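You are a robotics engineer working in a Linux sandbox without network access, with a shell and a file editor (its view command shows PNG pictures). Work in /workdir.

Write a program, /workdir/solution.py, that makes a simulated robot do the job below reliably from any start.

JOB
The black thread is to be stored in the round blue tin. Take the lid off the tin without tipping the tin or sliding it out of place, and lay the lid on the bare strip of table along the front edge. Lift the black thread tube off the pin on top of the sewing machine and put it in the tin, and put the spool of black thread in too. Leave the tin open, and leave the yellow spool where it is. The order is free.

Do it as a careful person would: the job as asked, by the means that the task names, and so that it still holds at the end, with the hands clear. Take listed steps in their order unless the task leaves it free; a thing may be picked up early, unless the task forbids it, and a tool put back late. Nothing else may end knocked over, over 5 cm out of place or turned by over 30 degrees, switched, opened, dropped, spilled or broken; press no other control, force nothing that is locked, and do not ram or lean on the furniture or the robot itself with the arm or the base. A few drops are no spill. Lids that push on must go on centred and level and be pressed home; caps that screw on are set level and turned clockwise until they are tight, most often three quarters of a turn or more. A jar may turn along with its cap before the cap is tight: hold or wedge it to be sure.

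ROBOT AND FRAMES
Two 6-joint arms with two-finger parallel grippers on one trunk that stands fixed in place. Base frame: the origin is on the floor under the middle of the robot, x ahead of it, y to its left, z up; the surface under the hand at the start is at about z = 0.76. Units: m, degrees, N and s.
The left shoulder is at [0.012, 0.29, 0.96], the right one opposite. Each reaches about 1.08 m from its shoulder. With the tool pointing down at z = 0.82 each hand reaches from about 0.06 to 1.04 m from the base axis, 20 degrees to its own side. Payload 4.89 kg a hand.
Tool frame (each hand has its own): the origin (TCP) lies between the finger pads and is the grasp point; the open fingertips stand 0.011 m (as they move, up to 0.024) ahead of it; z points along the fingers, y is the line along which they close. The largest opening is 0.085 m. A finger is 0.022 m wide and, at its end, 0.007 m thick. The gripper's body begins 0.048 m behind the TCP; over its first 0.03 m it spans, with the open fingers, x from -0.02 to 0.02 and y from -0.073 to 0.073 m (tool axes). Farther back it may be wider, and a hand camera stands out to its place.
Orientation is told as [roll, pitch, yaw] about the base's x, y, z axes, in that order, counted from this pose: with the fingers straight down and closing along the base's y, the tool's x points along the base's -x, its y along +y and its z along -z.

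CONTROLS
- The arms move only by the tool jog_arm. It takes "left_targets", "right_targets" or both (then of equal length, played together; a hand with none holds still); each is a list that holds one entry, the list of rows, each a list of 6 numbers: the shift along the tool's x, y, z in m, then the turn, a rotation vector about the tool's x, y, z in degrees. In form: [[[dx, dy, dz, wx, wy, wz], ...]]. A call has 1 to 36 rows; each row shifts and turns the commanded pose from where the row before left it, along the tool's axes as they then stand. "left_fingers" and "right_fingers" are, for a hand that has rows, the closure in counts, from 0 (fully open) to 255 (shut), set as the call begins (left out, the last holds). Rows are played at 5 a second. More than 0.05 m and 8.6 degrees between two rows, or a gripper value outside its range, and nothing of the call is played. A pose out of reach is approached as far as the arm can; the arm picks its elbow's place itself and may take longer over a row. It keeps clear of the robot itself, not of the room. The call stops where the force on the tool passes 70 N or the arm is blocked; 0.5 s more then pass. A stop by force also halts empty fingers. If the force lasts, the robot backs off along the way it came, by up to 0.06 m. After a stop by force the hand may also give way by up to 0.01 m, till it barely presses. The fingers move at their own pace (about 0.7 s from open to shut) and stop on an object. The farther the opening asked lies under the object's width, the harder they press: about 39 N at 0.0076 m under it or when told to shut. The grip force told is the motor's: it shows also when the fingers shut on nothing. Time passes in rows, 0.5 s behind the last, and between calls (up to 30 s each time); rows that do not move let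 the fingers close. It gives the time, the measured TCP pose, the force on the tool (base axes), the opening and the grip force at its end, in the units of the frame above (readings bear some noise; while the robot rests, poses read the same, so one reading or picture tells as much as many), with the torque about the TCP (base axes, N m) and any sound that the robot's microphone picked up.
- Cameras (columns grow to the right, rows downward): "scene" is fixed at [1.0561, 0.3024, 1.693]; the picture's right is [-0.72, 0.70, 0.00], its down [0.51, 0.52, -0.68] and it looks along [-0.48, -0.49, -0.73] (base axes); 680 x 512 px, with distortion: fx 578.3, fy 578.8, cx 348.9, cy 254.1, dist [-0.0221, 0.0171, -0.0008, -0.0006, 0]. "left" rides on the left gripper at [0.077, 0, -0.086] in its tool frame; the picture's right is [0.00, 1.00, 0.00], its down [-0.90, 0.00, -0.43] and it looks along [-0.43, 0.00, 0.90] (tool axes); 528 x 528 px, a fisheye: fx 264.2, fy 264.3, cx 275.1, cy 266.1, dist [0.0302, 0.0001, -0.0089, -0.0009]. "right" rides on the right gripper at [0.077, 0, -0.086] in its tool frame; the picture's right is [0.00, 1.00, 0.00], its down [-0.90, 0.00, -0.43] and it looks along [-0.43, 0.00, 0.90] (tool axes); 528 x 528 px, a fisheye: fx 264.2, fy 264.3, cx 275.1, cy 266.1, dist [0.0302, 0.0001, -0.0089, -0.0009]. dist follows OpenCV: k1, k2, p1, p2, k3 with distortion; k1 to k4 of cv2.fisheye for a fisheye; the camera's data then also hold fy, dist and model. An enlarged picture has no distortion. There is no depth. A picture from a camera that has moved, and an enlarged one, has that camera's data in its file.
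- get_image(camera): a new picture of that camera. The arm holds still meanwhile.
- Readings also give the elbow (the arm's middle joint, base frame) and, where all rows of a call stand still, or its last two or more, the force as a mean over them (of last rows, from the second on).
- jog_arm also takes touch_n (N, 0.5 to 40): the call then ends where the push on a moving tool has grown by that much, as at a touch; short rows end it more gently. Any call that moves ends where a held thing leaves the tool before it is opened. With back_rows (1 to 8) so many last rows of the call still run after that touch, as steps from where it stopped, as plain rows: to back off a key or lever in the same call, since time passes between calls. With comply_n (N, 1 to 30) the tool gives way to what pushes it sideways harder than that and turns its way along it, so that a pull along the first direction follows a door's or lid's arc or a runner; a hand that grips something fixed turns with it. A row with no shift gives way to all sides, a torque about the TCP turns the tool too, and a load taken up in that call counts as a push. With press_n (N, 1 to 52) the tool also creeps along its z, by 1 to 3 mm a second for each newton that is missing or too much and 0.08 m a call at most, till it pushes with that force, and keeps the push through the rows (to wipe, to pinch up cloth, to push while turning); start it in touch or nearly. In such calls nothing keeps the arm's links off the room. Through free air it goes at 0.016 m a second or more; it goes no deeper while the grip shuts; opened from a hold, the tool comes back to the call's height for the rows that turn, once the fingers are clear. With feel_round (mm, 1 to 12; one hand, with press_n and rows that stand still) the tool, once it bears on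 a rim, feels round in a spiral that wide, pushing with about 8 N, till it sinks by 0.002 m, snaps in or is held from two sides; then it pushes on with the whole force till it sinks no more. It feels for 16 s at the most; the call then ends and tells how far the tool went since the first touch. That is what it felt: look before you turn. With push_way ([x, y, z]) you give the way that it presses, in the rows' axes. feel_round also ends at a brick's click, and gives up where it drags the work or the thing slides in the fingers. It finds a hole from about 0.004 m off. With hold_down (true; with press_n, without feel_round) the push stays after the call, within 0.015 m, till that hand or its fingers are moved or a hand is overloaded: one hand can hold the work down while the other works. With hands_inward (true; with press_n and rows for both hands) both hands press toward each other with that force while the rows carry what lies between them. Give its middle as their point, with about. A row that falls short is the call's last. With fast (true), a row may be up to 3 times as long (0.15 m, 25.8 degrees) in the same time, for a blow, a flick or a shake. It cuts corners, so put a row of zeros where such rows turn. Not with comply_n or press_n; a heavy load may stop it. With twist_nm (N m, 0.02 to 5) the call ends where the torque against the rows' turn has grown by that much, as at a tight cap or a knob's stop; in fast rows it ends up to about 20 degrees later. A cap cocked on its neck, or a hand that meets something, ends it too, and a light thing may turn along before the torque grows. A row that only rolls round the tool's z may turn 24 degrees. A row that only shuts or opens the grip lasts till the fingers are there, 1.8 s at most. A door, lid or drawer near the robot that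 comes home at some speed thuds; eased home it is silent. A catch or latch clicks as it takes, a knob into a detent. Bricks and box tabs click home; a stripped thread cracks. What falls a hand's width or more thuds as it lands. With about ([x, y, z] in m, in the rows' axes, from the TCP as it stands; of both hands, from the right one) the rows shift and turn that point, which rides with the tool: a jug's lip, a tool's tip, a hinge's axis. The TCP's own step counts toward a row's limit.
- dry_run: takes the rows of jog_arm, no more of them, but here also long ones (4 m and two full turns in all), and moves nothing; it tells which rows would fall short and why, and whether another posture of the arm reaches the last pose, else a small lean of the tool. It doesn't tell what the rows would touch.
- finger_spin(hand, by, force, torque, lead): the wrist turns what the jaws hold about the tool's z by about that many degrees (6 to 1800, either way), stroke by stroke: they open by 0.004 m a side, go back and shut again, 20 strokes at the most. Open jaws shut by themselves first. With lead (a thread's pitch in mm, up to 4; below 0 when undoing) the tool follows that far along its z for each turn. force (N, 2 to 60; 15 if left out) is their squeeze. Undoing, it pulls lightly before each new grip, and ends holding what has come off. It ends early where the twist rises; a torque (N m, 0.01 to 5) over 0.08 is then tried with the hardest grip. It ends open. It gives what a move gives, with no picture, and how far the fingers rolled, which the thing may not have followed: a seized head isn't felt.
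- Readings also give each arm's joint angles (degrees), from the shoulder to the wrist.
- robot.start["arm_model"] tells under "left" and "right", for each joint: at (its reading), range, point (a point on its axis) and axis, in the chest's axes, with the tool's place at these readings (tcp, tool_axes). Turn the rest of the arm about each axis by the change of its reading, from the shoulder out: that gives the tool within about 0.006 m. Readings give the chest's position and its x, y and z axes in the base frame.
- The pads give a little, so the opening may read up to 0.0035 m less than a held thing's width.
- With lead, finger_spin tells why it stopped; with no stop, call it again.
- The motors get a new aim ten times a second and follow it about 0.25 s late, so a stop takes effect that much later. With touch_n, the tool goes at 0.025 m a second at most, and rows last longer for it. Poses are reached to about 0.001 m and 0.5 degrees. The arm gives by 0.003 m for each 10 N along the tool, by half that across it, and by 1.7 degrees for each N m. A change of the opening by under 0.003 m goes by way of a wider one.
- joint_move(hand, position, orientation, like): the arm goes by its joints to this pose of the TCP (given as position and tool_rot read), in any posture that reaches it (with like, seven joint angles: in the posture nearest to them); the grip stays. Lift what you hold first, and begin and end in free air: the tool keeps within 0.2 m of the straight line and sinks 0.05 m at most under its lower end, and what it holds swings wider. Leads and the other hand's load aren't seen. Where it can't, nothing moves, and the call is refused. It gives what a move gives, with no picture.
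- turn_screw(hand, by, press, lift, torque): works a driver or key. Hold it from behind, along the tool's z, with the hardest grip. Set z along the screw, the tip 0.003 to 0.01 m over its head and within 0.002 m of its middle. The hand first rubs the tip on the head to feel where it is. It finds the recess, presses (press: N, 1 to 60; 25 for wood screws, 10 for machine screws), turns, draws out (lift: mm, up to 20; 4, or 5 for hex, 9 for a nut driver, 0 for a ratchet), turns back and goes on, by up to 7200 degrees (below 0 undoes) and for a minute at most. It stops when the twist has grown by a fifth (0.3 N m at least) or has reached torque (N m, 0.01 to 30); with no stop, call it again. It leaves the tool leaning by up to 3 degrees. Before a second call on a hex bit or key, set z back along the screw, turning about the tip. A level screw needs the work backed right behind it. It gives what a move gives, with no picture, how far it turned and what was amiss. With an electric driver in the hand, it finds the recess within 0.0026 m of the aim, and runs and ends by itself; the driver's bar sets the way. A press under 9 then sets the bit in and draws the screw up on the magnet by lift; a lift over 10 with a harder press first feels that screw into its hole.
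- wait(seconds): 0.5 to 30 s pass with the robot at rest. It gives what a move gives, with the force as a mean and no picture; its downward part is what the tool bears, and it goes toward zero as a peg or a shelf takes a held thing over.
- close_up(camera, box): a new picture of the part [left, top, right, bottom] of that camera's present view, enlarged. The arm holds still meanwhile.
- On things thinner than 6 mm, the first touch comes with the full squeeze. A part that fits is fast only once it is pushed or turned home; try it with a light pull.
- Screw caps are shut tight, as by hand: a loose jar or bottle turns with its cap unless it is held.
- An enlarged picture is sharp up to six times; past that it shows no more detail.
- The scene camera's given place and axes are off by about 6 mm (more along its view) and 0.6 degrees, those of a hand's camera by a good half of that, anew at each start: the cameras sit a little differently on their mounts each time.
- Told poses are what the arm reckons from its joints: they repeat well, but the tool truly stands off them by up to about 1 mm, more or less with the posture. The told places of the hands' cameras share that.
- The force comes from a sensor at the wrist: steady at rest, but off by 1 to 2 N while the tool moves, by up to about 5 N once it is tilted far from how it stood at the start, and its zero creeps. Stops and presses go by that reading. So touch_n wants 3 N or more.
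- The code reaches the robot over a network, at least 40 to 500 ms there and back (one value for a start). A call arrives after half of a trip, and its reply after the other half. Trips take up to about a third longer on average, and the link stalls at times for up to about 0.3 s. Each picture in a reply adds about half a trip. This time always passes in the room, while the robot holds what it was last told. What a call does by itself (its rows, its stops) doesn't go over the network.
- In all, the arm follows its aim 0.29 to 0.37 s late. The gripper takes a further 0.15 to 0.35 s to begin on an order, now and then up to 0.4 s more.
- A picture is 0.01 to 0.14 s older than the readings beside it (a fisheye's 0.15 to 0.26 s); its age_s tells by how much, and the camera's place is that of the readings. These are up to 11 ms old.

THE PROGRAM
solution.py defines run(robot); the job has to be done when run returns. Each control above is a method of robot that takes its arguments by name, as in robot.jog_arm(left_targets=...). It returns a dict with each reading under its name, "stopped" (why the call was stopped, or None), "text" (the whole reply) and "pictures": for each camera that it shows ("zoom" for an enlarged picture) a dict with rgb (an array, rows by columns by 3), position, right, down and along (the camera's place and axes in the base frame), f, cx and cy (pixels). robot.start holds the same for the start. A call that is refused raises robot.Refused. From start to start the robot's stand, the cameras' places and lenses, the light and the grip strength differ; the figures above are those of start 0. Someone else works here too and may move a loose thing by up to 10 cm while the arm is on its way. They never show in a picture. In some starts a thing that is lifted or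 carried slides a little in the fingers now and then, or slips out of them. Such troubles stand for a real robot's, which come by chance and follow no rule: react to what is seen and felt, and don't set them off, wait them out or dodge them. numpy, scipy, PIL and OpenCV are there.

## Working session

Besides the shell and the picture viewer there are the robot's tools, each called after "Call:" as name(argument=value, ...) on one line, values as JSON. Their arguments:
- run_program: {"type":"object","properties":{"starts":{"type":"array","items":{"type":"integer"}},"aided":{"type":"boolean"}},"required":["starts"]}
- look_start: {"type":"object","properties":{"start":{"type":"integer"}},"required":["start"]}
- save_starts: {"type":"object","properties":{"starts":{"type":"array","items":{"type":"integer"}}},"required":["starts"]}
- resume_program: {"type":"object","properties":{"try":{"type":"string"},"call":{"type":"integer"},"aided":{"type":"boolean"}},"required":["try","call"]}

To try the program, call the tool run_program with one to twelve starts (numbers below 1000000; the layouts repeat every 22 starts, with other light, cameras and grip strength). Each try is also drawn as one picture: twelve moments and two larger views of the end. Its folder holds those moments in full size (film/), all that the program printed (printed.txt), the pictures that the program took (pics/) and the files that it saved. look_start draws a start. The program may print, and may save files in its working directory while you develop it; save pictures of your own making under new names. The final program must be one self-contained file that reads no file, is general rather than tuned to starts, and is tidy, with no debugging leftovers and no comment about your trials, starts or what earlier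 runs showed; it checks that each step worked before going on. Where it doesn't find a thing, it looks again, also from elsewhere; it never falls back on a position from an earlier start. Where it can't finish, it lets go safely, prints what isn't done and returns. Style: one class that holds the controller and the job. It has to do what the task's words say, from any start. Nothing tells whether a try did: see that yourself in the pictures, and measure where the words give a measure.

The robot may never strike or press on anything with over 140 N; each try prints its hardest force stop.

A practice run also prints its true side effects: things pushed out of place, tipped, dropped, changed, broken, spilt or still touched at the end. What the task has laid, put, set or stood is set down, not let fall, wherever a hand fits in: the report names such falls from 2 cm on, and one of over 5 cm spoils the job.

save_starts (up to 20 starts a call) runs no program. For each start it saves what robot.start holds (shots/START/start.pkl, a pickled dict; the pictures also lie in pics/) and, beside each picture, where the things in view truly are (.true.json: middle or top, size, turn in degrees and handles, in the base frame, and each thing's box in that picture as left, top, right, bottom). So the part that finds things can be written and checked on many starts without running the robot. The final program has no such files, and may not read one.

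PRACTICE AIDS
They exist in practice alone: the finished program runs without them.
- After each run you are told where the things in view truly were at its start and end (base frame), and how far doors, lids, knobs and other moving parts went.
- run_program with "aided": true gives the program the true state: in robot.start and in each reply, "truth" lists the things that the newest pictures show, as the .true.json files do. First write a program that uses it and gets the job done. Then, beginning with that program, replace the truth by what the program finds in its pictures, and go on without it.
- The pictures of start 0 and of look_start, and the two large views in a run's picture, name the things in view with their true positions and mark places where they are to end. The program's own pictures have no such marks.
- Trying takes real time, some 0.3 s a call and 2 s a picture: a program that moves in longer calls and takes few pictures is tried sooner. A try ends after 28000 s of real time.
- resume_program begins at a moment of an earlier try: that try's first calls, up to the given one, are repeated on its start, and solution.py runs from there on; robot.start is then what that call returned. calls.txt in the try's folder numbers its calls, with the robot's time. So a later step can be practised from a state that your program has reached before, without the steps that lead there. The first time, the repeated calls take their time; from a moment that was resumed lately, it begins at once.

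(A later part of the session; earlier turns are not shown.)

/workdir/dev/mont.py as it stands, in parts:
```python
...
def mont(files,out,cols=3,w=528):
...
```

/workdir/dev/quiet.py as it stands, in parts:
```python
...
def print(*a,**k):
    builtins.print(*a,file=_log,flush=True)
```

Call:
run_program(starts=[9,10,11,12,24,25,26,35], aided=true)

```text
start 9: the program ran to its end; ended at 159 s after 105 calls; force stops 0; side effects: tube black was dropped, not set down; spool black was dropped, not set down; thread tube was let fall 15 cm into its place; thread spool was let fall 11 cm into its place; picture: runs/006_start9/film.png
truly, at the start (base frame, m): trimmings tin middle [0.555, -0.14, 0.802], turned -90.0 degrees; thread tube middle [0.989, -0.118, 0.965], turned -90.0 degrees; thread spool middle [0.575, 0.11, 0.781], turned -90.0 degrees; lid middle [0.555, -0.14, 0.848], turned -90.0 degrees
truly, at the end (base frame, m): trimmings tin middle [0.555, -0.14, 0.802], turned -90.0 degrees; thread tube middle [0.806, -0.102, 0.766], turned -90.0 degrees; thread spool middle [0.578, 0.034, 0.781], turned -85.0 degrees; lid middle [0.555, -0.174, 0.857], turned -90.0 degrees; foot pressure knob middle [0.999, -0.038, 0.967], turned to 0.0 degrees (shut 0.0, open 300.0); pink cloth scrap middle [0.742, -0.358, 0.761], its own corners [[0.688, -0.426, 0.76], [0.789, -0.432, 0.765], [0.797, -0.293, 0.761], [0.697, -0.285, 0.761]], 100% lying open; stitch length lever middle [0.945, -0.254, 0.878], slid to 0.008 (shut 0.0, open 0.045); thread tension dial middle [0.988, -0.02, 0.904], turned to 120.0 degrees (shut 0.0, open 240.0); thread spool middle [0.535, 0.23, 0.781], turned -90.0 degrees; needle bar middle [0.986, -0.036,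 0.847], slid to -0.0002 (shut -0.002, open 0.032)
truly, parts that move: stitch length lever slides from 0 (shut) to 45 (open) mm: 8 at the start, 8 to 8 on the way, 8 at the end; hand wheel turns from 0 (shut) to 360 (open) degrees: 0 at the start, 0 to 0 on the way, 0 at the end; motor pedal turns from 0 (shut) to 12 (open) degrees: -0 at the start, -0 to -0 on the way, -0 at the end; winder spindle turns from 0 (shut) to 360 (open) degrees: 0 at the start, 0 to 0 on the way, 0 at the end; bobbin winder latch slides from 0 (shut) to 8 (open) mm: 0 at the start, 0 to 0 on the way, 0 at the end; foot pressure knob turns from 0 (shut) to 300 (open) degrees: 0 at the start, 0 to 0 on the way, 0 at the end; thread tension dial turns from 0 (shut) to 240 (open) degrees: 120 at the start, 120 to 120 on the way, 120 at the end; needle bar slides from -2 (shut) to 32 (open) mm: -0.2 at the start, -0.2 to -0.2 on the way, -0.2 at the end

start 10: the program ran to its end; ended at 122 s after 105 calls; force stops 0; side effects: tube black was dropped, not set down; spool black was dropped, not set down; thread tube was let fall 12 cm into its place; thread spool was let fall 12 cm into its place; picture: runs/006_start10/film.png
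truly, at the start (base frame, m): trimmings tin middle [0.455, -0.14, 0.802], turned -90.0 degrees; thread tube middle [0.889, -0.118, 0.965], turned -90.0 degrees; thread spool middle [0.475, 0.11, 0.781], turned -90.0 degrees; lid middle [0.455, -0.14, 0.848], turned -90.0 degrees
truly, at the end (base frame, m): trimmings tin middle [0.455, -0.14, 0.802], turned -90.0 degrees; thread tube middle [0.682, -0.088, 0.766], turned -85.0 degrees; thread spool middle [0.487, -0.121, 0.778], turned 178.0 degrees; lid middle [0.459, -0.293, 0.822], turned -94.0 degrees; pink cloth scrap middle [0.642, -0.358, 0.761], its own corners [[0.588, -0.425, 0.76], [0.69, -0.432, 0.765], [0.697, -0.292, 0.761], [0.597, -0.285, 0.761]], 100% lying open; stitch length lever middle [0.845, -0.253, 0.878], slid to 0.008 (shut 0.0, open 0.045); blue denim patch middle [0.637, -0.495, 0.762], its own corners [[0.59, -0.553, 0.761], [0.674, -0.552, 0.763], [0.682, -0.438, 0.761], [0.599, -0.439, 0.762]], 100% lying open; hand wheel middle [0.888, -0.327, 0.91], turned to 0.0 degrees (shut 0.0, open 360.0); thread spool middle [0.435, 0.23, 0.781], turned -90.0 degrees; motor pedal middle [0.764, -0.48, 0.796], turned to -0.0 degrees (shut 0.0, open 12.0); needle threader middle [0.838, -0.311, 0.765], turned 97.0 degrees; foot pressure knob middle [0.9, -0.037, 0.967], turned to 0.0 degrees (shut 0.0, open 300.0); needle threader middle [0.836, -0.332, 0.761], turned -90.0 degrees; winder spindle middle [0.937, -0.259, 0.942], turned to 0.0 degrees (shut 0.0, open 360.0); bobbin winder latch middle [0.937, -0.25, 0.938], slid to 0.0 (shut 0.0, open 0.008)
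truly, parts that move: stitch length lever slides from 0 (shut) to 45 (open) mm: 8 at the start, 8 to 8 on the way, 8 at the end; hand wheel turns from 0 (shut) to 360 (open) degrees: 0 at the start, 0 to 0 on the way, 0 at the end; motor pedal turns from 0 (shut) to 12 (open) degrees: -0 at the start, -0 to -0 on the way, -0 at the end; winder spindle turns from 0 (shut) to 360 (open) degrees: 0 at the start, 0 to 0 on the way, 0 at the end; bobbin winder latch slides from 0 (shut) to 8 (open) mm: 0 at the start, 0 to 0 on the way, 0 at the end; foot pressure knob turns from 0 (shut) to 300 (open) degrees: 0 at the start, 0 to 0 on the way, 0 at the end; thread tension dial turns from 0 (shut) to 240 (open) degrees: 120 at the start, 120 to 120 on the way, 120 at the end; needle bar slides from -2 (shut) to 32 (open) mm: -0.2 at the start, -0.2 to -0.2 on the way, -0.2 at the end

start 11: the program ran to its end; ended at 147 s after 105 calls; force stops 0; side effects: tube black was dropped, not set down; spool black was dropped, not set down; thread tube was let fall 16 cm into its place; thread spool was let fall 10 cm into its place; picture: runs/006_start11/film.png
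truly, at the start (base frame, m): trimmings tin middle [0.505, -0.14, 0.802], turned -90.0 degrees; thread tube middle [0.939, -0.118, 0.965], turned -90.0 degrees; thread spool middle [0.525, 0.11, 0.781], turned -90.0 degrees; thread spool middle [0.485, 0.23, 0.781], turned -90.0 degrees; lid middle [0.505, -0.14, 0.848], turned -90.0 degrees
truly, at the end (base frame, m): trimmings tin middle [0.505, -0.14, 0.802], turned -90.0 degrees; thread tube middle [0.727, -0.173, 0.766], turned -90.0 degrees; thread spool middle [0.62, 0.146, 0.781], turned 4.0 degrees; lid middle [0.506, -0.278, 0.825], turned -89.0 degrees; pink cloth scrap middle [0.692, -0.358, 0.761], its own corners [[0.638, -0.426, 0.76], [0.739, -0.432, 0.765], [0.747, -0.293, 0.761], [0.647, -0.285, 0.761]], 100% lying open; stitch length lever middle [0.895, -0.254, 0.878], slid to 0.008 (shut 0.0, open 0.045); foot pressure knob middle [0.949, -0.038, 0.967], turned to 0.0 degrees (shut 0.0, open 300.0); thread tension dial middle [0.938, -0.02, 0.904], turned to 120.0 degrees (shut 0.0, open 240.0); thread spool middle [0.485, 0.23, 0.781], turned -90.0 degrees; needle bar middle [0.936, -0.036, 0.847], slid to -0.0002 (shut -0.002, open 0.032); hand wheel middle [0.938, -0.327, 0.91], turned to 0.0 degrees (shut 0.0, open 360.0)
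truly, parts that move: stitch length lever slides from 0 (shut) to 45 (open) mm: 8 at the start, 8 to 8 on the way, 8 at the end; hand wheel turns from 0 (shut) to 360 (open) degrees: 0 at the start, 0 to 0 on the way, 0 at the end; motor pedal turns from 0 (shut) to 12 (open) degrees: -0 at the start, -0 to -0 on the way, -0 at the end; bobbin winder latch slides from 0 (shut) to 8 (open) mm: 0 at the start, 0 to 0 on the way, 0 at the end; foot pressure knob turns from 0 (shut) to 300 (open) degrees: 0 at the start, 0 to 0 on the way, 0 at the end; thread tension dial turns from 0 (shut) to 240 (open) degrees: 120 at the start, 120 to 120 on the way, 120 at the end; needle bar slides from -2 (shut) to 32 (open) mm: -0.2 at the start, -0.2 to -0.2 on the way, -0.2 at the end; thread take-up lever slides from -8 (shut) to 20 (open) mm: -0.2 at the start, -0.2 to -0.2 on the way, -0.2 at the end

start 12: the program ran to its end; ended at 141 s after 105 calls; force stops 0; side effects: tube black was dropped, not set down; spool black was dropped, not set down; thread tube was let fall 14 cm into its place; thread spool was let fall 11 cm into its place; picture: runs/006_start12/film.png
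truly, at the start (base frame, m): trimmings tin middle [0.555, -0.14, 0.802], turned -90.0 degrees; thread tube middle [0.989, -0.118, 0.965], turned -90.0 degrees; thread spool middle [0.575, 0.11, 0.781], turned -90.0 degrees; lid middle [0.555, -0.14, 0.848], turned -90.0 degrees; pink cloth scrap middle [0.742, -0.358, 0.761], its own corners [[0.688, -0.426, 0.76], [0.789, -0.432, 0.765], [0.797, -0.293, 0.761], [0.697, -0.285, 0.761]], 100% lying open
truly, at the end (base frame, m): trimmings tin middle [0.555, -0.139, 0.802], turned -90.0 degrees; thread tube middle [0.766, -0.123, 0.766], turned -90.0 degrees; thread spool middle [0.656, -0.039, 0.774], turned -137.0 degrees; lid middle [0.555, -0.172, 0.857], turned -90.0 degrees; thread take-up lever middle [0.988, -0.021, 0.94], slid to -0.0002 (shut -0.008, open 0.02); foot pressure knob middle [0.999, -0.038, 0.967], turned to 0.0 degrees (shut 0.0, open 300.0); pink cloth scrap middle [0.742, -0.358, 0.761], its own corners [[0.688, -0.426, 0.76], [0.789, -0.432, 0.765], [0.797, -0.293, 0.761], [0.697, -0.285, 0.761]], 100% lying open; stitch length lever middle [0.945, -0.254, 0.878], slid to 0.008 (shut 0.0, open 0.045); thread spool middle [0.535, 0.23, 0.781], turned -90.0 degrees; thread tension dial middle [0.988, -0.02, 0.904], turned to 120.0 degrees (shut 0.0, open 240.0); needle bar middle [0.986, -0.036, 0.847], slid to -0.0002 (shut -0.002, open 0.032)
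truly, parts that move: stitch length lever slides from 0 (shut) to 45 (open) mm: 8 at the start, 8 to 8 on the way, 8 at the end; hand wheel turns from 0 (shut) to 360 (open) degrees: 0 at the start, 0 to 0 on the way, 0 at the end; motor pedal turns from 0 (shut) to 12 (open) degrees: -0 at the start, -0 to -0 on the way, -0 at the end; winder spindle turns from 0 (shut) to 360 (open) degrees: 0 at the start, 0 to 0 on the way, 0 at the end; bobbin winder latch slides from 0 (shut) to 8 (open) mm: 0 at the start, 0 to 0 on the way, 0 at the end; thread take-up lever slides from -8 (shut) to 20 (open) mm: -0.2 at the start, -0.2 to -0.2 on the way, -0.2 at the end; foot pressure knob turns from 0 (shut) to 300 (open) degrees: 0 at the start, 0 to 0 on the way, 0 at the end; thread tension dial turns from 0 (shut) to 240 (open) degrees: 120 at the start, 120 to 120 on the way, 120 at the end

start 24: the program ran to its end; ended at 122 s after 105 calls; force stops 0; side effects: tube black was dropped, not set down; spool black was dropped, not set down; thread tube was let fall 14 cm into its place; thread spool was let fall 12 cm into its place; picture: runs/006_start24/film.png
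truly, at the start (base frame, m): trimmings tin middle [0.505, -0.14, 0.802], turned -90.0 degrees; thread tube middle [0.939, -0.118, 0.965], turned -90.0 degrees; thread spool middle [0.525, 0.11, 0.781], turned -90.0 degrees; blue denim patch middle [0.687, -0.495, 0.762], its own corners [[0.64, -0.553, 0.761], [0.724, -0.552, 0.763], [0.732, -0.438, 0.761], [0.649, -0.439, 0.762]], 100% lying open; pink cloth scrap middle [0.692, -0.358, 0.761], its own corners [[0.638, -0.425, 0.76], [0.74, -0.432, 0.765], [0.747, -0.292, 0.761], [0.647, -0.285, 0.761]], 100% lying open; motor pedal middle [0.814, -0.48, 0.796], turned to -0.0 degrees (shut 0.0, open 12.0); lid middle [0.505, -0.14, 0.848], turned -90.0 degrees; hand wheel middle [0.938, -0.327, 0.91], turned to 0.0 degrees (shut 0.0, open 360.0); empty bobbin middle [0.702, -0.596, 0.77], turned -90.0 degrees; bobbin middle [0.738, -0.593, 0.77], turned -90.0 degrees; stitch length lever middle [0.895, -0.253, 0.878], slid to 0.008 (shut 0.0, open 0.045); foot control middle [0.81, -0.48, 0.771], turned -90.0 degrees
truly, at the end (base frame, m): trimmings tin middle [0.505, -0.14, 0.802], turned -90.0 degrees; thread tube middle [0.7, -0.134, 0.766], turned 90.0 degrees; thread spool middle [0.501, -0.074, 0.778], turned 15.0 degrees; lid middle [0.506, -0.324, 0.819], turned -91.0 degrees; pink cloth scrap middle [0.692, -0.358, 0.761], its own corners [[0.638, -0.425, 0.76], [0.74, -0.432, 0.765], [0.747, -0.292, 0.761], [0.647, -0.285, 0.761]], 100% lying open; stitch length lever middle [0.895, -0.253, 0.878], slid to 0.008 (shut 0.0, open 0.045); blue denim patch middle [0.687, -0.495, 0.762], its own corners [[0.64, -0.553, 0.761], [0.724, -0.552, 0.763], [0.732, -0.438, 0.761], [0.649, -0.439, 0.762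]], 100% lying open; hand wheel middle [0.938, -0.327, 0.91], turned to 0.0 degrees (shut 0.0, open 360.0); motor pedal middle [0.814, -0.48, 0.796], turned to -0.0 degrees (shut 0.0, open 12.0); needle threader middle [0.888, -0.311, 0.765], turned 97.0 degrees; foot control middle [0.81, -0.48, 0.771], turned -90.0 degrees; needle threader middle [0.886, -0.332, 0.761], turned -90.0 degrees; thread spool middle [0.485, 0.23, 0.781], turned -90.0 degrees; winder spindle middle [0.987, -0.259, 0.942], turned to 0.0 degrees (shut 0.0, open 360.0); bobbin winder latch middle [0.987, -0.25, 0.938], slid to 0.0 (shut 0.0, open 0.008)
truly, parts that move: motor pedal turns from 0 (shut) to 12 (open) degrees: -0 at the start, -0 to -0 on the way, -0 at the end; hand wheel turns from 0 (shut) to 360 (open) degrees: 0 at the start, 0 to 0 on the way, 0 at the end; stitch length lever slides from 0 (shut) to 45 (open) mm: 8 at the start, 8 to 8 on the way, 8 at the end; winder spindle turns from 0 (shut) to 360 (open) degrees: 0 at the start, 0 to 0 on the way, 0 at the end; bobbin winder latch slides from 0 (shut) to 8 (open) mm: 0 at the start, 0 to 0 on the way, 0 at the end; thread take-up lever slides from -8 (shut) to 20 (open) mm: -0.2 at the start, -0.2 to -0.2 on the way, -0.2 at the end; foot pressure knob turns from 0 (shut) to 300 (open) degrees: 0 at the start, 0 to 0 on the way, 0 at the end; thread tension dial turns from 0 (shut) to 240 (open) degrees: 120 at the start, 120 to 120 on the way, 120 at the end

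start 25: the program ran to its end; ended at 140 s after 105 calls; force stops 0; side effects: tube black was dropped, not set down; spool black was dropped, not set down; thread tube was let fall 15 cm into its place; thread spool was let fall 12 cm into its place; picture: runs/006_start25/film.png
truly, at the start (base frame, m): trimmings tin middle [0.555, -0.14, 0.802], turned -90.0 degrees; thread tube middle [0.989, -0.118, 0.965], turned -90.0 degrees; thread spool middle [0.575, 0.11, 0.781], turned -90.0 degrees; lid middle [0.555, -0.14, 0.848], turned -90.0 degrees
truly, at the end (base frame, m): trimmings tin middle [0.555, -0.14, 0.802], turned -90.0 degrees; thread tube middle [0.744, -0.126, 0.766], turned -91.0 degrees; thread spool middle [0.584, -0.11, 0.778], turned -9.0 degrees; lid middle [0.554, -0.291, 0.823], turned -88.0 degrees; pink cloth scrap middle [0.742, -0.358, 0.761], its own corners [[0.688, -0.426, 0.76], [0.789, -0.432, 0.765], [0.797, -0.293, 0.761], [0.697, -0.285, 0.761]], 100% lying open; stitch length lever middle [0.945, -0.254, 0.878], slid to 0.008 (shut 0.0, open 0.045); blue denim patch middle [0.737, -0.495, 0.762], its own corners [[0.69, -0.553, 0.761], [0.774, -0.553, 0.763], [0.782, -0.438, 0.761], [0.699, -0.439, 0.762]], 100% lying open; hand wheel middle [0.988, -0.327, 0.91], turned to 0.0 degrees (shut 0.0, open 360.0); motor pedal middle [0.864, -0.48, 0.796], turned to -0.0 degrees (shut 0.0, open 12.0); needle threader middle [0.938, -0.311, 0.765], turned 97.0 degrees; foot pressure knob middle [0.999, -0.038, 0.967], turned to 0.0 degrees (shut 0.0, open 300.0); thread take-up lever middle [0.988, -0.021, 0.94], slid to -0.0002 (shut -0.008, open 0.02); needle threader middle [0.936, -0.332, 0.761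], turned -90.0 degrees; winder spindle middle [1.037, -0.259, 0.942], turned to 0.0 degrees (shut 0.0, open 360.0); bobbin winder latch middle [1.037, -0.251, 0.938], slid to 0.0 (shut 0.0, open 0.008); thread spool middle [0.535, 0.23, 0.781], turned -90.0 degrees
truly, parts that move: stitch length lever slides from 0 (shut) to 45 (open) mm: 8 at the start, 8 to 8 on the way, 8 at the end; hand wheel turns from 0 (shut) to 360 (open) degrees: 0 at the start, 0 to 0 on the way, 0 at the end; motor pedal turns from 0 (shut) to 12 (open) degrees: -0 at the start, -0 to -0 on the way, -0 at the end; winder spindle turns from 0 (shut) to 360 (open) degrees: 0 at the start, 0 to 0 on the way, 0 at the end; bobbin winder latch slides from 0 (shut) to 8 (open) mm: 0 at the start, 0 to 0 on the way, 0 at the end; thread take-up lever slides from -8 (shut) to 20 (open) mm: -0.2 at the start, -0.2 to -0.2 on the way, -0.2 at the end; foot pressure knob turns from 0 (shut) to 300 (open) degrees: 0 at the start, 0 to 0 on the way, 0 at the end; thread tension dial turns from 0 (shut) to 240 (open) degrees: 120 at the start, 120 to 120 on the way, 120 at the end

start 26: the program ran to its end; ended at 161 s after 105 calls; force stops 0; side effects: tube black was dropped, not set down; spool black was dropped, not set down; thread tube was let fall 9 cm into its place; thread spool was let fall 11 cm into its place; picture: runs/006_start26/film.png
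truly, at the start (base frame, m): trimmings tin middle [0.455, -0.14, 0.802], turned -90.0 degrees; thread tube middle [0.889, -0.118, 0.965], turned -90.0 degrees; thread spool middle [0.475, 0.11, 0.781], turned -90.0 degrees; thread spool middle [0.435, 0.23, 0.781], turned -90.0 degrees; pink cloth scrap middle [0.642, -0.358, 0.761], its own corners [[0.588, -0.425, 0.76], [0.69, -0.432, 0.765], [0.697, -0.292, 0.761], [0.597, -0.285, 0.761]], 100% lying open; blue denim patch middle [0.637, -0.495, 0.762], its own corners [[0.59, -0.553, 0.761], [0.674, -0.552, 0.763], [0.682, -0.438, 0.761], [0.599, -0.439, 0.762]], 100% lying open; hand wheel middle [0.888, -0.327, 0.91], turned to 0.0 degrees (shut 0.0, open 360.0); motor pedal middle [0.764, -0.48, 0.796], turned to -0.0 degrees (shut 0.0, open 12.0); stitch length lever middle [0.845, -0.253, 0.878], slid to 0.008 (shut 0.0, open 0.045); lid middle [0.455, -0.14, 0.848], turned -90.0 degrees
truly, at the end (base frame, m): trimmings tin middle [0.455, -0.141, 0.802], turned -90.0 degrees; thread tube middle [0.67, -0.185, 0.766], turned -91.0 degrees; thread spool middle [0.44, 0.072, 0.774], turned -7.0 degrees; lid middle [0.468, -0.287, 0.823], turned -94.0 degrees; pink cloth scrap middle [0.642, -0.358, 0.761], its own corners [[0.588, -0.425, 0.76], [0.69, -0.432, 0.765], [0.697, -0.292, 0.761], [0.597, -0.285, 0.761]], 100% lying open; stitch length lever middle [0.845, -0.253, 0.878], slid to 0.008 (shut 0.0, open 0.045); foot pressure knob middle [0.9, -0.037, 0.967], turned to 0.0 degrees (shut 0.0, open 300.0); thread tension dial middle [0.888, -0.02, 0.904], turned to 120.0 degrees (shut 0.0, open 240.0); thread spool middle [0.435, 0.23, 0.781], turned -90.0 degrees; needle bar middle [0.887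, -0.036, 0.847], slid to -0.0002 (shut -0.002, open 0.032); hand wheel middle [0.888, -0.327, 0.91], turned to 0.0 degrees (shut 0.0, open 360.0)
truly, parts that move: hand wheel turns from 0 (shut) to 360 (open) degrees: 0 at the start, 0 to 0 on the way, 0 at the end; motor pedal turns from 0 (shut) to 12 (open) degrees: -0 at the start, -0 to -0 on the way, -0 at the end; stitch length lever slides from 0 (shut) to 45 (open) mm: 8 at the start, 8 to 8 on the way, 8 at the end; winder spindle turns from 0 (shut) to 360 (open) degrees: 0 at the start, 0 to 0 on the way, 0 at the end; bobbin winder latch slides from 0 (shut) to 8 (open) mm: 0 at the start, 0 to 0 on the way, 0 at the end; foot pressure knob turns from 0 (shut) to 300 (open) degrees: 0 at the start, 0 to 0 on the way, 0 at the end; thread tension dial turns from 0 (shut) to 240 (open) degrees: 120 at the start, 120 to 120 on the way, 120 at the end; needle bar slides from -2 (shut) to 32 (open) mm: -0.2 at the start, -0.2 to -0.2 on the way, -0.2 at the end

start 35: the program ran to its end; ended at 143 s after 105 calls; force stops 0; side effects: tube black was dropped, not set down; spool black was dropped, not set down; thread tube was let fall 15 cm into its place; thread spool was let fall 10 cm into its place; picture: runs/006_start35/film.png
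truly, at the start (base frame, m): trimmings tin middle [0.455, -0.14, 0.802], turned -90.0 degrees; thread tube middle [0.889, -0.118, 0.965], turned -90.0 degrees; thread spool middle [0.475, 0.11, 0.781], turned -90.0 degrees; lid middle [0.455, -0.14, 0.848], turned -90.0 degrees; thread spool middle [0.435, 0.23, 0.781], turned -90.0 degrees
truly, at the end (base frame, m): trimmings tin middle [0.455, -0.14, 0.802], turned -90.0 degrees; thread tube middle [0.719, -0.146, 0.766], turned -90.0 degrees; thread spool middle [0.483, 0.153, 0.774], turned -173.0 degrees; lid middle [0.455, -0.328, 0.819], turned -90.0 degrees; pink cloth scrap middle [0.642, -0.358, 0.761], its own corners [[0.588, -0.426, 0.76], [0.689, -0.432, 0.765], [0.697, -0.293, 0.761], [0.597, -0.285, 0.761]], 100% lying open; stitch length lever middle [0.845, -0.254, 0.878], slid to 0.008 (shut 0.0, open 0.045); blue denim patch middle [0.637, -0.495, 0.762], its own corners [[0.59, -0.553, 0.761], [0.674, -0.553, 0.763], [0.682, -0.438, 0.761], [0.599, -0.439, 0.762]], 100% lying open; hand wheel middle [0.888, -0.327, 0.91], turned to 0.0 degrees (shut 0.0, open 360.0); motor pedal middle [0.764, -0.48, 0.796], turned to -0.0 degrees (shut 0.0, open 12.0); thread spool middle [0.435, 0.23, 0.781], turned -90.0 degrees; foot control middle [0.76, -0.48, 0.771], turned -90.0 degrees; needle threader middle [0.838, -0.311, 0.765], turned 97.0 degrees; winder spindle middle [0.937, -0.259, 0.942], turned to 0.0 degrees (shut 0.0, open 360.0); bobbin winder latch middle [0.937, -0.251, 0.938], slid to 0.0 (shut 0.0, open 0.008)
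truly, parts that move: stitch length lever slides from 0 (shut) to 45 (open) mm: 8 at the start, 8 to 8 on the way, 8 at the end; hand wheel turns from 0 (shut) to 360 (open) degrees: 0 at the start, 0 to 0 on the way, 0 at the end; motor pedal turns from 0 (shut) to 12 (open) degrees: -0 at the start, -0 to -0 on the way, -0 at the end; winder spindle turns from 0 (shut) to 360 (open) degrees: 0 at the start, 0 to 0 on the way, 0 at the end; bobbin winder latch slides from 0 (shut) to 8 (open) mm: 0 at the start, 0 to 0 on the way, 0 at the end; thread take-up lever slides from -8 (shut) to 20 (open) mm: -0.2 at the start, -0.2 to -0.2 on the way, -0.2 at the end; foot pressure knob turns from 0 (shut) to 300 (open) degrees: 0 at the start, 0 to 0 on the way, 0 at the end; thread tension dial turns from 0 (shut) to 240 (open) degrees: 120 at the start, 120 to 120 on the way, 120 at the end
```

```bash
cd /workdir; for s in 9 10 25; do grep -v '^t=' runs/006_start$s/log.txt | tr '\n' ';'; echo; grep -m1 stopped runs/006_start$s/log.txt | cut -c1-120; done; grep -h -o 'stop=.*pics' runs/006*/log.txt | sed 's/row [0-9]*/row/' | sort | uniq -c
cat > dev/data.py <<'E'
import pickle,cv2,glob,numpy as np
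def load(run):
    D=pickle.load(open(run+'/data.pkl','rb'))
    for d in D: d['pic']['rgb']=cv2.imdecode(d['pic']['rgb'],1)
    return D
def true(d,name):
    L=sorted([t for t in d['truth'] if t['name']==name],key=lambda t:t['centre'][1])
    return L[0] if L else None
RUNS=[f'runs/006_start{s}' for s in (9,10,11,12,24,25,26,35)]
E
python - <<'E'
import sys; sys.path.insert(0,'dev')
from data import *; from mont import mont
D=load('runs/006_start10'); ims=[]
for d in D:
    im=d['pic']['rgb'][:,:,::-1].copy(); cv2.putText(im,d['tag'],(5,30),0,1,(0,255,255),2); ims.append(im)
mont(ims,'v/a.png',6,320)
E
```

```text
   HEARD : pop;[-0.25, -0.44, 0.75];[0.5547, -0.1398, 0.8728] [-0.41, -0.34, 0.32] False;[0.5546, -0.1397, 0.8742] [-0.26, -0.63, 0.6] False;[0.5546, -0.1396, 0.8751] [0.0, -0.41, 0.31] False;[0.5545, -0.1397, 0.8757] [-0.12, -0.47, -0.77] False;[0.5547, -0.1398, 0.8766] [-0.14, -0.42, -1.08] False;[0.5546, -0.14, 0.8778] [-0.33, -0.43, -1.03] False;[0.5549, -0.1398, 0.8786] [-0.01, -0.39, -1.08] False;[0.5547, -0.14, 0.8798] [-0.08, -0.18, -1.19] False;lid load [-0.06, -0.25, -1.54];   HEARD : thud;tube [ 0.806 -0.102  0.766];off 0.03;
t=30.8 right p=[0.5551, -0.1401, 0.8702] rot=[0.0, 0.0, 0.0] F=[-0.5, -0.1, 0.9] T=[0.02, -0.05, 0.01] open=0.0483 gf=0.
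[0.35, 0.71, 1.79];[0.4551, -0.1403, 0.8737] [0.41, 0.84, 0.49] False;[0.4548, -0.1404, 0.875] [-0.23, -0.33, 0.43] True;[0.455, -0.1404, 0.8755] [0.02, -0.1, -0.99] False;[0.455, -0.1404, 0.876] [-0.05, -0.14, -0.94] False;[0.455, -0.1406, 0.8773] [-0.23, -0.04, -0.75] False;[0.455, -0.1404, 0.8785] [0.17, -0.23, -0.98] False;[0.455, -0.1405, 0.879] [-0.03, -0.06, -1.04] False;[0.455, -0.1404, 0.8802] [0.13, -0.1, -1.14] False;lid load [0.31, -0.06, -1.09];tube [ 0.682 -0.088  0.766];off 0.16;
t=23.5 right p=[0.4551, -0.1402, 0.8708] rot=[-0.2, 0.1, -0.3] F=[0.5, -0.5, 1.1] T=[0.05, 0.0, 0.03] open=0.0484 gf=0.3
   HEARD : pop;[-0.45, -0.29, 0.85];[0.5552, -0.1397, 0.8738] [-0.43, -0.28, 0.08] False;[0.5551, -0.1396, 0.8747] [-0.4, -0.23, 0.29] False;[0.5553, -0.1396, 0.8756] [-0.06, -0.08, -0.35] False;[0.5556, -0.1394, 0.8763] [-0.26, -0.41, -1.48] False;[0.5554, -0.1397, 0.8774] [-0.21, -0.33, -1.66] False;[0.5552, -0.1396, 0.8783] [-0.28, 0.0, -1.8] False;[0.5554, -0.1393, 0.8792] [-0.54, 0.0, -1.94] False;[0.5556, -0.1394, 0.8807] [-0.73, 0.07, -1.82] False;lid load [0.03, 0.26, -1.58];   HEARD : thud;tube [ 0.744 -0.126  0.766];off 0.16;
t=27.1 right p=[0.5552, -0.1395, 0.8708] rot=[0.1, -0.2, -0.1] F=[-0.5, 0.1, 1.0] T=[0.0, -0.07, 0.0] open=0.0484 gf=0.1
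    368 stop=None pics
     16 stop=stopped in row (right hand): the force on the tool changed by as much as was asked; the commanded pose now lies on the row's line, as far along as the tool got pics
```

View /workdir/v/a.png

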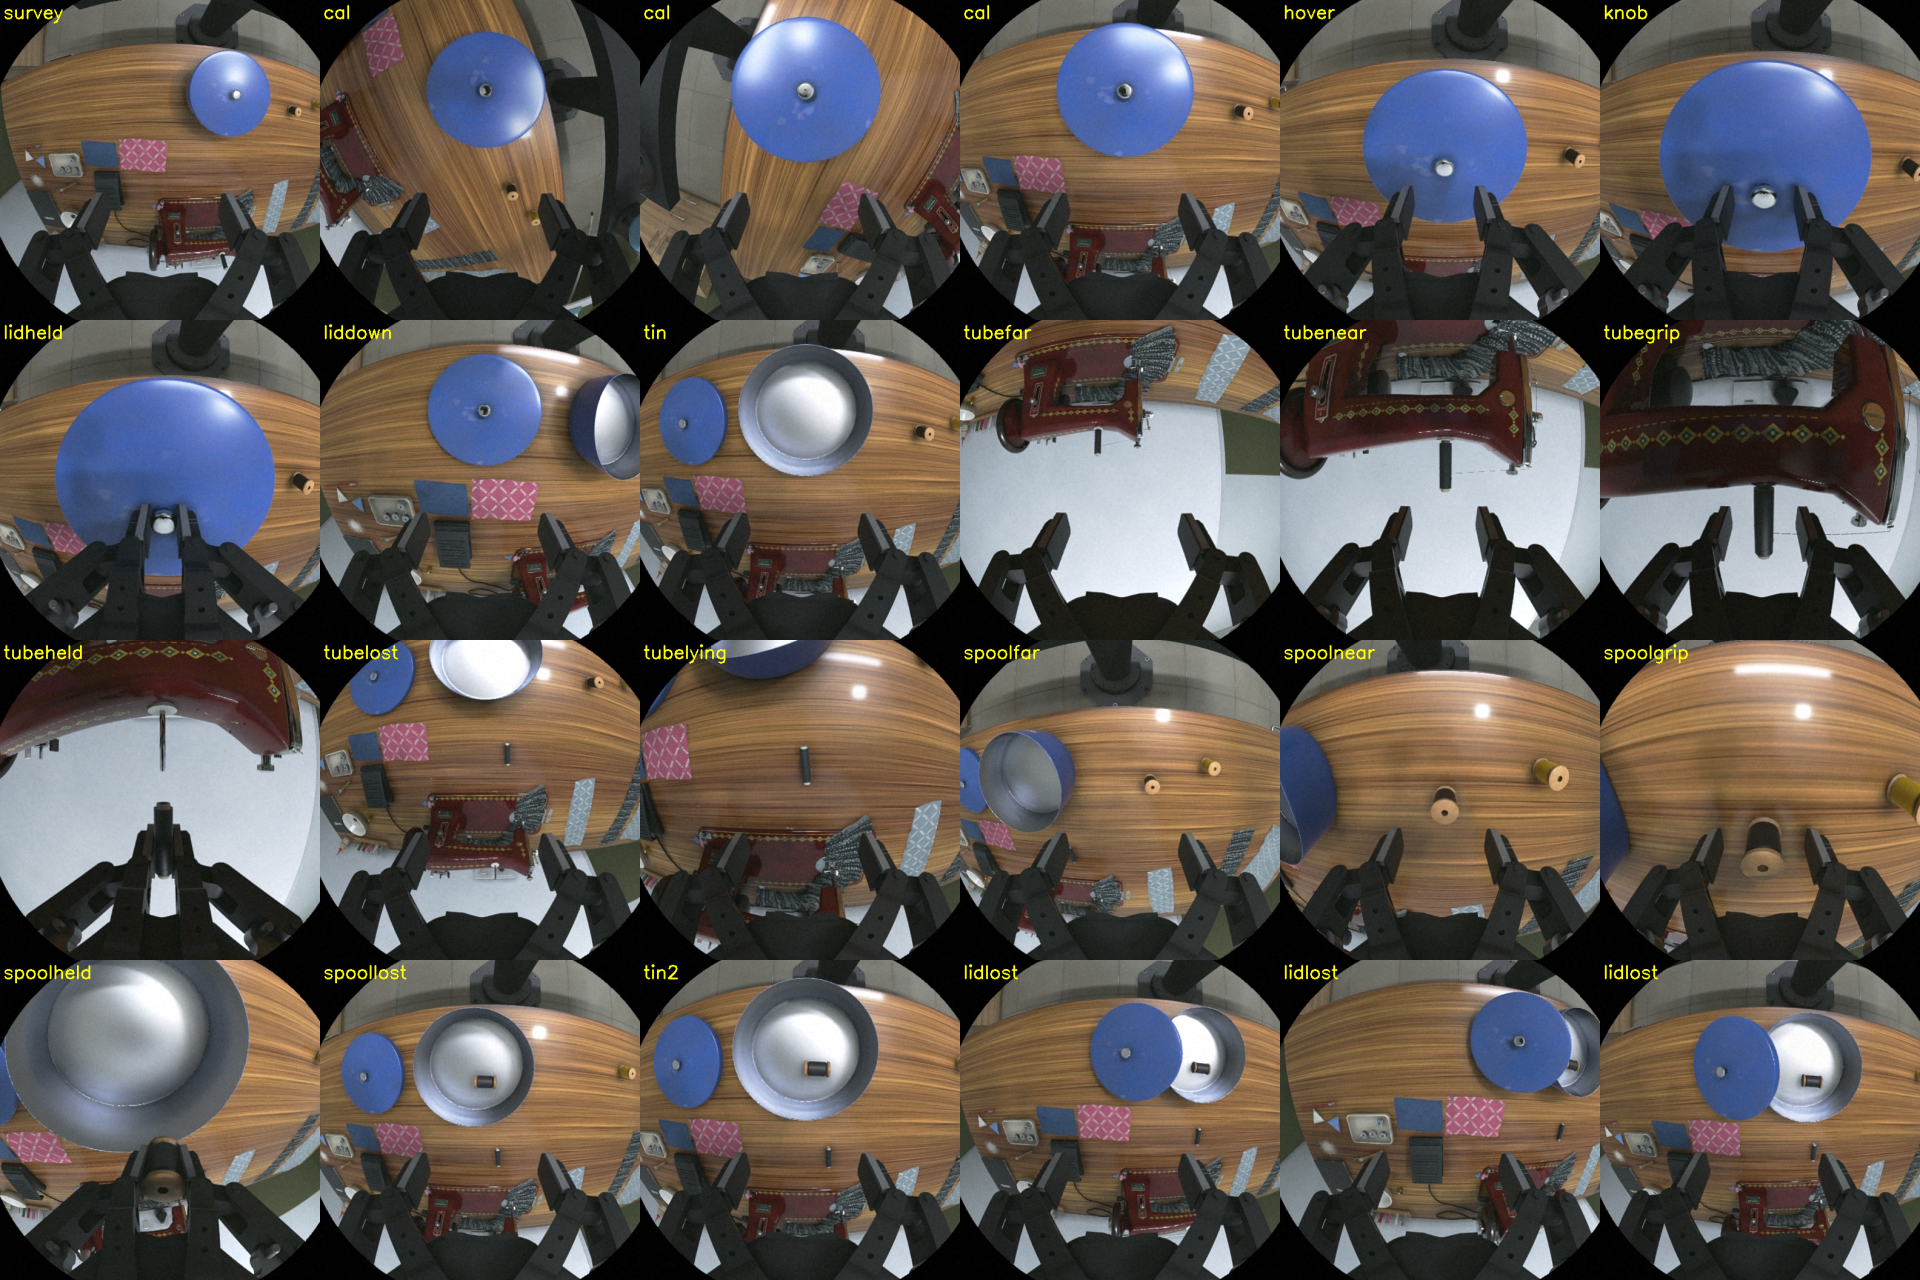

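```bash
cd /workdir; cat > dev/vis.py <<'E'
import cv2
import numpy as np
from scipy import ndimage, optimize
from scipy.spatial.transform import Rotation

TABLE = 0.76
UP = np.array([0.0, 0.0, 1.0])
LID = dict(radius=0.1005, skirt=0.012)

def unit(v):
    return v / np.linalg.norm(v, axis=-1, keepdims=True)

def view_of(picture):
    rgb = cv2.GaussianBlur(picture["rgb"].astype(np.float32), (0, 0), 0.7)
    return dict(rgb=rgb, position=np.array(picture["position"]),
                axes=np.column_stack([picture[k] for k in ("right", "down", "along")]),
                focal=np.array([picture["f"], picture["fy"]]), middle=np.array([picture["cx"], picture["cy"]]),
                lens=np.r_[picture["dist"][::-1], 1.0],
                blue=(rgb[..., 2] - rgb[..., 0]) / (rgb.sum(2) + 20))

def remounted(view, mount):
    return dict(view, position=view["position"] + view["axes"] @ mount[:3],
                axes=view["axes"] @ Rotation.from_rotvec(mount[3:]).as_matrix())

def project(view, points):
    local = (points - view["position"]) @ view["axes"]
    side = np.hypot(local[..., 0], local[..., 1]) + 1e-12
    angle = np.arctan2(side, local[..., 2])
    scale = angle * np.polyval(view["lens"], angle ** 2) / side
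    return local[..., :2] * scale[..., None] * view["focal"] + view["middle"]

def rays(view, pixels):
    flat = (np.asarray(pixels) - view["middle"]) / view["focal"]
    bent = np.linalg.norm(flat, axis=-1, keepdims=True) + 1e-12
    angle = bent
    for _ in range(5):
        angle = bent / np.polyval(view["lens"], angle ** 2)
    return np.concatenate([flat / bent * np.sin(angle), np.cos(angle)], -1) @ view["axes"].T

def on_plane(view, pixels, point, normal=UP):
    ways = rays(view, pixels)
    return view["position"] + ways * (((point - view["position"]) @ normal) / (ways @ normal))[..., None]

def sample(view, layer, points):
    pixels = project(view, points).astype(np.float32)
    return cv2.remap(layer, pixels[..., 0], pixels[..., 1], cv2.INTER_LINEAR, borderMode=cv2.BORDER_CONSTANT, borderValue=0)

def spokes(axis, count):
    first = unit(np.cross(axis, [1.0, 0.0, 0.0] if abs(axis[0]) < 0.8 else [0.0, 1.0, 0.0]))
    angles = np.linspace(0, 2 * np.pi, count, endpoint=False)[:, None]
    return np.cos(angles) * first + np.sin(angles) * np.cross(axis, first)

def rim_pixels(view, shape, centre, axis, span):
    out = spokes(axis, 120)
    rim = centre + out * shape["radius"]
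    rim -= np.outer(np.sum((view["position"] - rim) * out, 1) > 0, axis * shape["skirt"])
    steps = np.arange(-span, span, 0.0004)
    points = rim[:, None] + out[:, None] * steps[:, None]
    fall = -ndimage.gaussian_filter1d(sample(view, view["blue"], points), 3, axis=1, order=1, mode="nearest")
    best = fall.argmax(1)
    sharp = (fall.max(1) > 0.018) & (best > 2) & (best < len(steps) - 3)
    return project(view, points[np.arange(len(best)), best][sharp])

def rim_errors(view, pixels, shape, centre, axis):
    gaps = []
    for point in (centre, centre - axis * shape["skirt"]):
        gaps.append(np.linalg.norm(on_plane(view, pixels, point, axis) - point, axis=-1))
    return np.minimum(*gaps) - shape["radius"]
E
cat > /tmp/c.py <<'E'
import sys; sys.path.insert(0,'dev')
from data import *; from vis import *
np.set_printoptions(precision=2,suppress=True,linewidth=150)
for run in RUNS:
    D=load(run); c=np.array(true(D[0],'trimmings tin')['centre']); c[2]=0.844
    V=[view_of(d['pic']) for d in D if d['tag']=='cal']
    H=[view_of(d['pic']) for d in D if d['tag'] in('hover','knob')]
    def solve(V,free=False):
        px=[rim_pixels(v,LID,c,UP,0.012) for v in V]
        def res(q):
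            sh=dict(LID,radius=LID['radius']+(q[8] if free else 0))
            return np.concatenate([rim_errors(remounted(v,q[:6]),p,sh,c+[q[6],q[7],0],UP)/0.0004 for v,p in zip(V,px)]+[q[:3]/0.003,q[3:6]/0.005,q[8:]/0.01])
        r=optimize.least_squares(res,np.zeros(9),loss='cauchy',x_scale=0.001)
        return r,px
    r,px=solve(V); r2,_=solve(V+H,True)
    print(run[-7:],[len(p) for p in px],'mount',r.x[:3]*1e3,np.degrees(r.x[3:6]),'lid',r.x[6:8]*1e3,'res',np.median(abs(r.fun))*.4,' | all: ',r2.x[:3]*1e3,np.degrees(r2.x[3:6]),r2.x[6:]*1e3)
    for v in H:
      for m in (np.zeros(6),r.x[:6]):
        w=remounted(v,m); p=rim_pixels(w,LID,c,UP,0.012)
        q=optimize.least_squares(lambda q:rim_errors(w,p,LID,c+q,UP)/0.0004,np.zeros(3),loss='cauchy',x_scale=.001); print('     ',q.x*1e3,end='')
    print()
E
python /tmp/c.py
```

```text
_start9 [97, 115, 114] mount [-0.1   1.63 -0.22] [0.11 0.1  0.05] lid [-0.64 -0.77] res 0.17399368404044657  | all:  [-0.52  1.19  1.96] [0.22 0.18 0.09] [-0.64 -0.78 -0.93]
      [-1.13 -1.08 -0.12]      [-0.17 -0.74  0.64]      [-1.09 -0.9   0.64]      [-0.04 -0.63  1.33]
start10 [104, 120, 119] mount [ 2.2  -3.91  4.11] [-0.1   0.06  0.04] lid [0.53 0.49] res 0.16672446557170623  | all:  [ 1.29 -3.74  6.66] [ 0.16  0.31 -0.05] [ 0.47  0.4  -0.98]
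      [ 2.24 -2.2   6.22]      [0.97 0.23 1.07]      [ 2.27 -1.85  6.98]      [1.04 0.52 2.09]
start11 [111, 120, 118] mount [4.54 0.78 3.3 ] [-0.46 -0.35 -0.1 ] lid [-0.4   0.12] res 0.20590369274076786  | all:  [2.4  0.92 6.24] [-0.16  0.24 -0.34] [-0.54  0.   -1.11]
      [-4.04 -3.33  3.07]      [-0.28 -0.27  1.41]      [-3.42 -3.03  3.81]      [0.19 0.28 2.07]
start12 [96, 115, 113] mount [ 0.42  2.24 -3.95] [-0.48  0.43  0.07] lid [ 0.29 -1.24] res 0.20149631023817782  | all:  [ 0.6   2.79 -0.82] [-0.11  0.35  0.16] [ 0.28 -1.36 -1.06]
      [-1.89 -3.39 -4.14]      [ 0.3  -1.16  1.33]      [-1.17 -3.37 -3.32]      [ 0.62 -1.44  2.03]
start24 [98, 114, 113] mount [-1.8   4.52 -0.35] [0.53 0.12 0.06] lid [-0.01  0.21] res 0.19230180435091115  | all:  [-0.73  2.69  1.6 ] [ 0.37 -0.13  0.13] [ 0.09  0.32 -1.1 ]
      [-0.98  1.63 -0.97]      [0.96 0.42 0.2 ]      [-0.93  1.33 -0.4 ]      [ 1.32 -0.05  0.98]
start25 [94, 109, 104] mount [ 1.2  -0.74 -6.97] [-0.55  0.03  0.01] lid [ 0.46 -0.32] res 0.1614832997495783  | all:  [ 0.3   2.03 -3.27] [ 0.26  0.21 -0.04] [ 0.45 -0.63 -0.92]
      [ 1.58 -1.85 -5.08]      [-0.05 -0.58  2.  ]      [ 1.76 -1.7  -4.39]      [-0.4  -0.33  2.32]
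start26 [99, 113, 111] mount [-3.63 -0.07 -9.1 ] [-0.06  0.01  0.01] lid [0.64 0.04] res 0.16318728281750766  | all:  [-2.35  0.71 -6.28] [ 0.3  -0.25 -0.03] [ 0.77 -0.08 -0.95]
      [ 4.7   3.37 -7.2 ]      [ 0.91 -0.18  1.12]      [ 4.55  3.13 -6.49]      [ 0.72 -0.42  1.75]
start35 [95, 113, 112] mount [-0.49 -4.29 -0.55] [-0.93 -0.03 -0.02] lid [-0.26 -0.44] res 0.15129415746563402  | all:  [-1.29 -1.53  3.61] [-0.07  0.14 -0.06] [-0.28 -0.76 -1.1 ]
      [-0.09 -0.05  1.88]      [-0.7  -0.65  2.29]      [0.52 0.1  2.65]      [-0.95 -0.54  2.77]
```

```bash
cd /workdir; cat > /tmp/c.py <<'E'
import sys; sys.path.insert(0,'dev')
from data import *; from vis import *
np.set_printoptions(precision=2,suppress=True,linewidth=150)
TIN=dict(radius=0.098,skirt=0.0)
LID['radius']=float(sys.argv[1]); Z=float(sys.argv[2])
A=[]
for run in RUNS:
    D=load(run); c=np.array(true(D[0],'trimmings tin')['centre']); c[2]=Z
    V=[view_of(d['pic']) for d in D if d['tag'] in('cal','hover')]
    px=[rim_pixels(v,LID,c,UP,0.012) for v in V]
    def res(q):
        return np.concatenate([rim_errors(remounted(v,q[:6]),p,LID,c+[q[6],q[7],0],UP)/0.0004 for v,p in zip(V,px)]+[q[:3]/0.003,q[3:6]/0.005])
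    r=optimize.least_squares(res,np.zeros(8),loss='cauchy',x_scale=0.001)
    print(run[-7:],'mount',r.x[:3]*1e3,np.degrees(r.x[3:6]),'res %.2f'%(np.median(abs(r.fun))*.4),end='')
    a=list(r.x[:6])
    for tag in ('tin','tin2'):
        d=[d for d in D if d['tag']==tag][0]; w=remounted(view_of(d['pic']),r.x[:6]); t=np.array(true(d,'trimmings tin')['centre']); t[2]=.845
        p=rim_pixels(w,TIN,t,UP,0.008)
        q=optimize.least_squares(lambda q:rim_errors(w,p,TIN,t+q,UP)/0.0004,np.zeros(3),loss='cauchy',x_scale=.001); print('  ',len(p),q.x*1e3,end=''); a+=list(q.x)
    print(); A.append(a)
print(np.mean(A,0)*1e3)
E
python /tmp/c.py 0.0995 0.844; python /tmp/c.py 0.0997 0.843 | tail -1
python - <<'E'
import sys; sys.path.insert(0,'/workdir/dev')
from data import *; from mont import mont
ims=[]
D=load('runs/006_start24')
for tag,box in (('tin',(10,70,190,250)),('lidlost',(150,50,350,250)),('spoolgrip',(210,260,340,390)),('tubenear',(220,170,340,290))):
    d=[d for d in D if d['tag']==tag][-1]; ims.append(d['pic']['rgb'][box[1]:box[3],box[0]:box[2],::-1].copy())
mont(ims,'v/a.png',4,440)
E
```

```text
_start9 mount [-1.17  1.05  2.02] [0.2  0.36 0.03] res 0.17   77 [-0.53 -0.82 -1.66]   79 [-0.15 -0.98 -1.93]
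start10 mount [ 1.83 -3.94  6.57] [ 0.1   0.2  -0.09] res 0.17   79 [ 0.72 -0.56 -1.54]   79 [ 0.72 -0.27 -1.51]
start11 mount [3.27 1.37 6.16] [-0.09  0.04 -0.36] res 0.18   79 [-0.16 -0.41 -1.96]   79 [-0.32 -0.29 -1.84]
start12 mount [-0.33  3.19 -0.9 ] [-0.05  0.52  0.21] res 0.17   75 [ 0.41 -1.52 -1.64]   72 [ 0.54 -1.6  -1.73]
start24 mount [-1.67  2.73  1.33] [0.35 0.06 0.19] res 0.17   67 [ 0.21  0.2  -1.39]   72 [ 0.23 -0.18 -1.57]
start25 mount [-0.09  1.91 -3.21] [ 0.24  0.32 -0.07] res 0.17   63 [ 0.73 -0.11 -1.98]   72 [ 0.62 -0.04 -1.8 ]
start26 mount [-3.2   0.23 -6.35] [ 0.21 -0.04 -0.06] res 0.17   71 [ 0.61  0.27 -1.67]   75 [ 0.82  0.36 -1.81]
start35 mount [-1.81 -1.37  3.38] [-0.06  0.26 -0.07] res 0.19   70 [ 0.01 -0.9  -1.44]   74 [ 0.   -1.02 -1.48]
[-0.4   0.65  1.12  2.02  3.77 -0.47  0.25 -0.48 -1.66  0.31 -0.5  -1.71]
[-0.1   0.33  1.63  1.81  2.49 -0.33  0.25 -0.48 -2.26  0.27 -0.49 -2.31]
```

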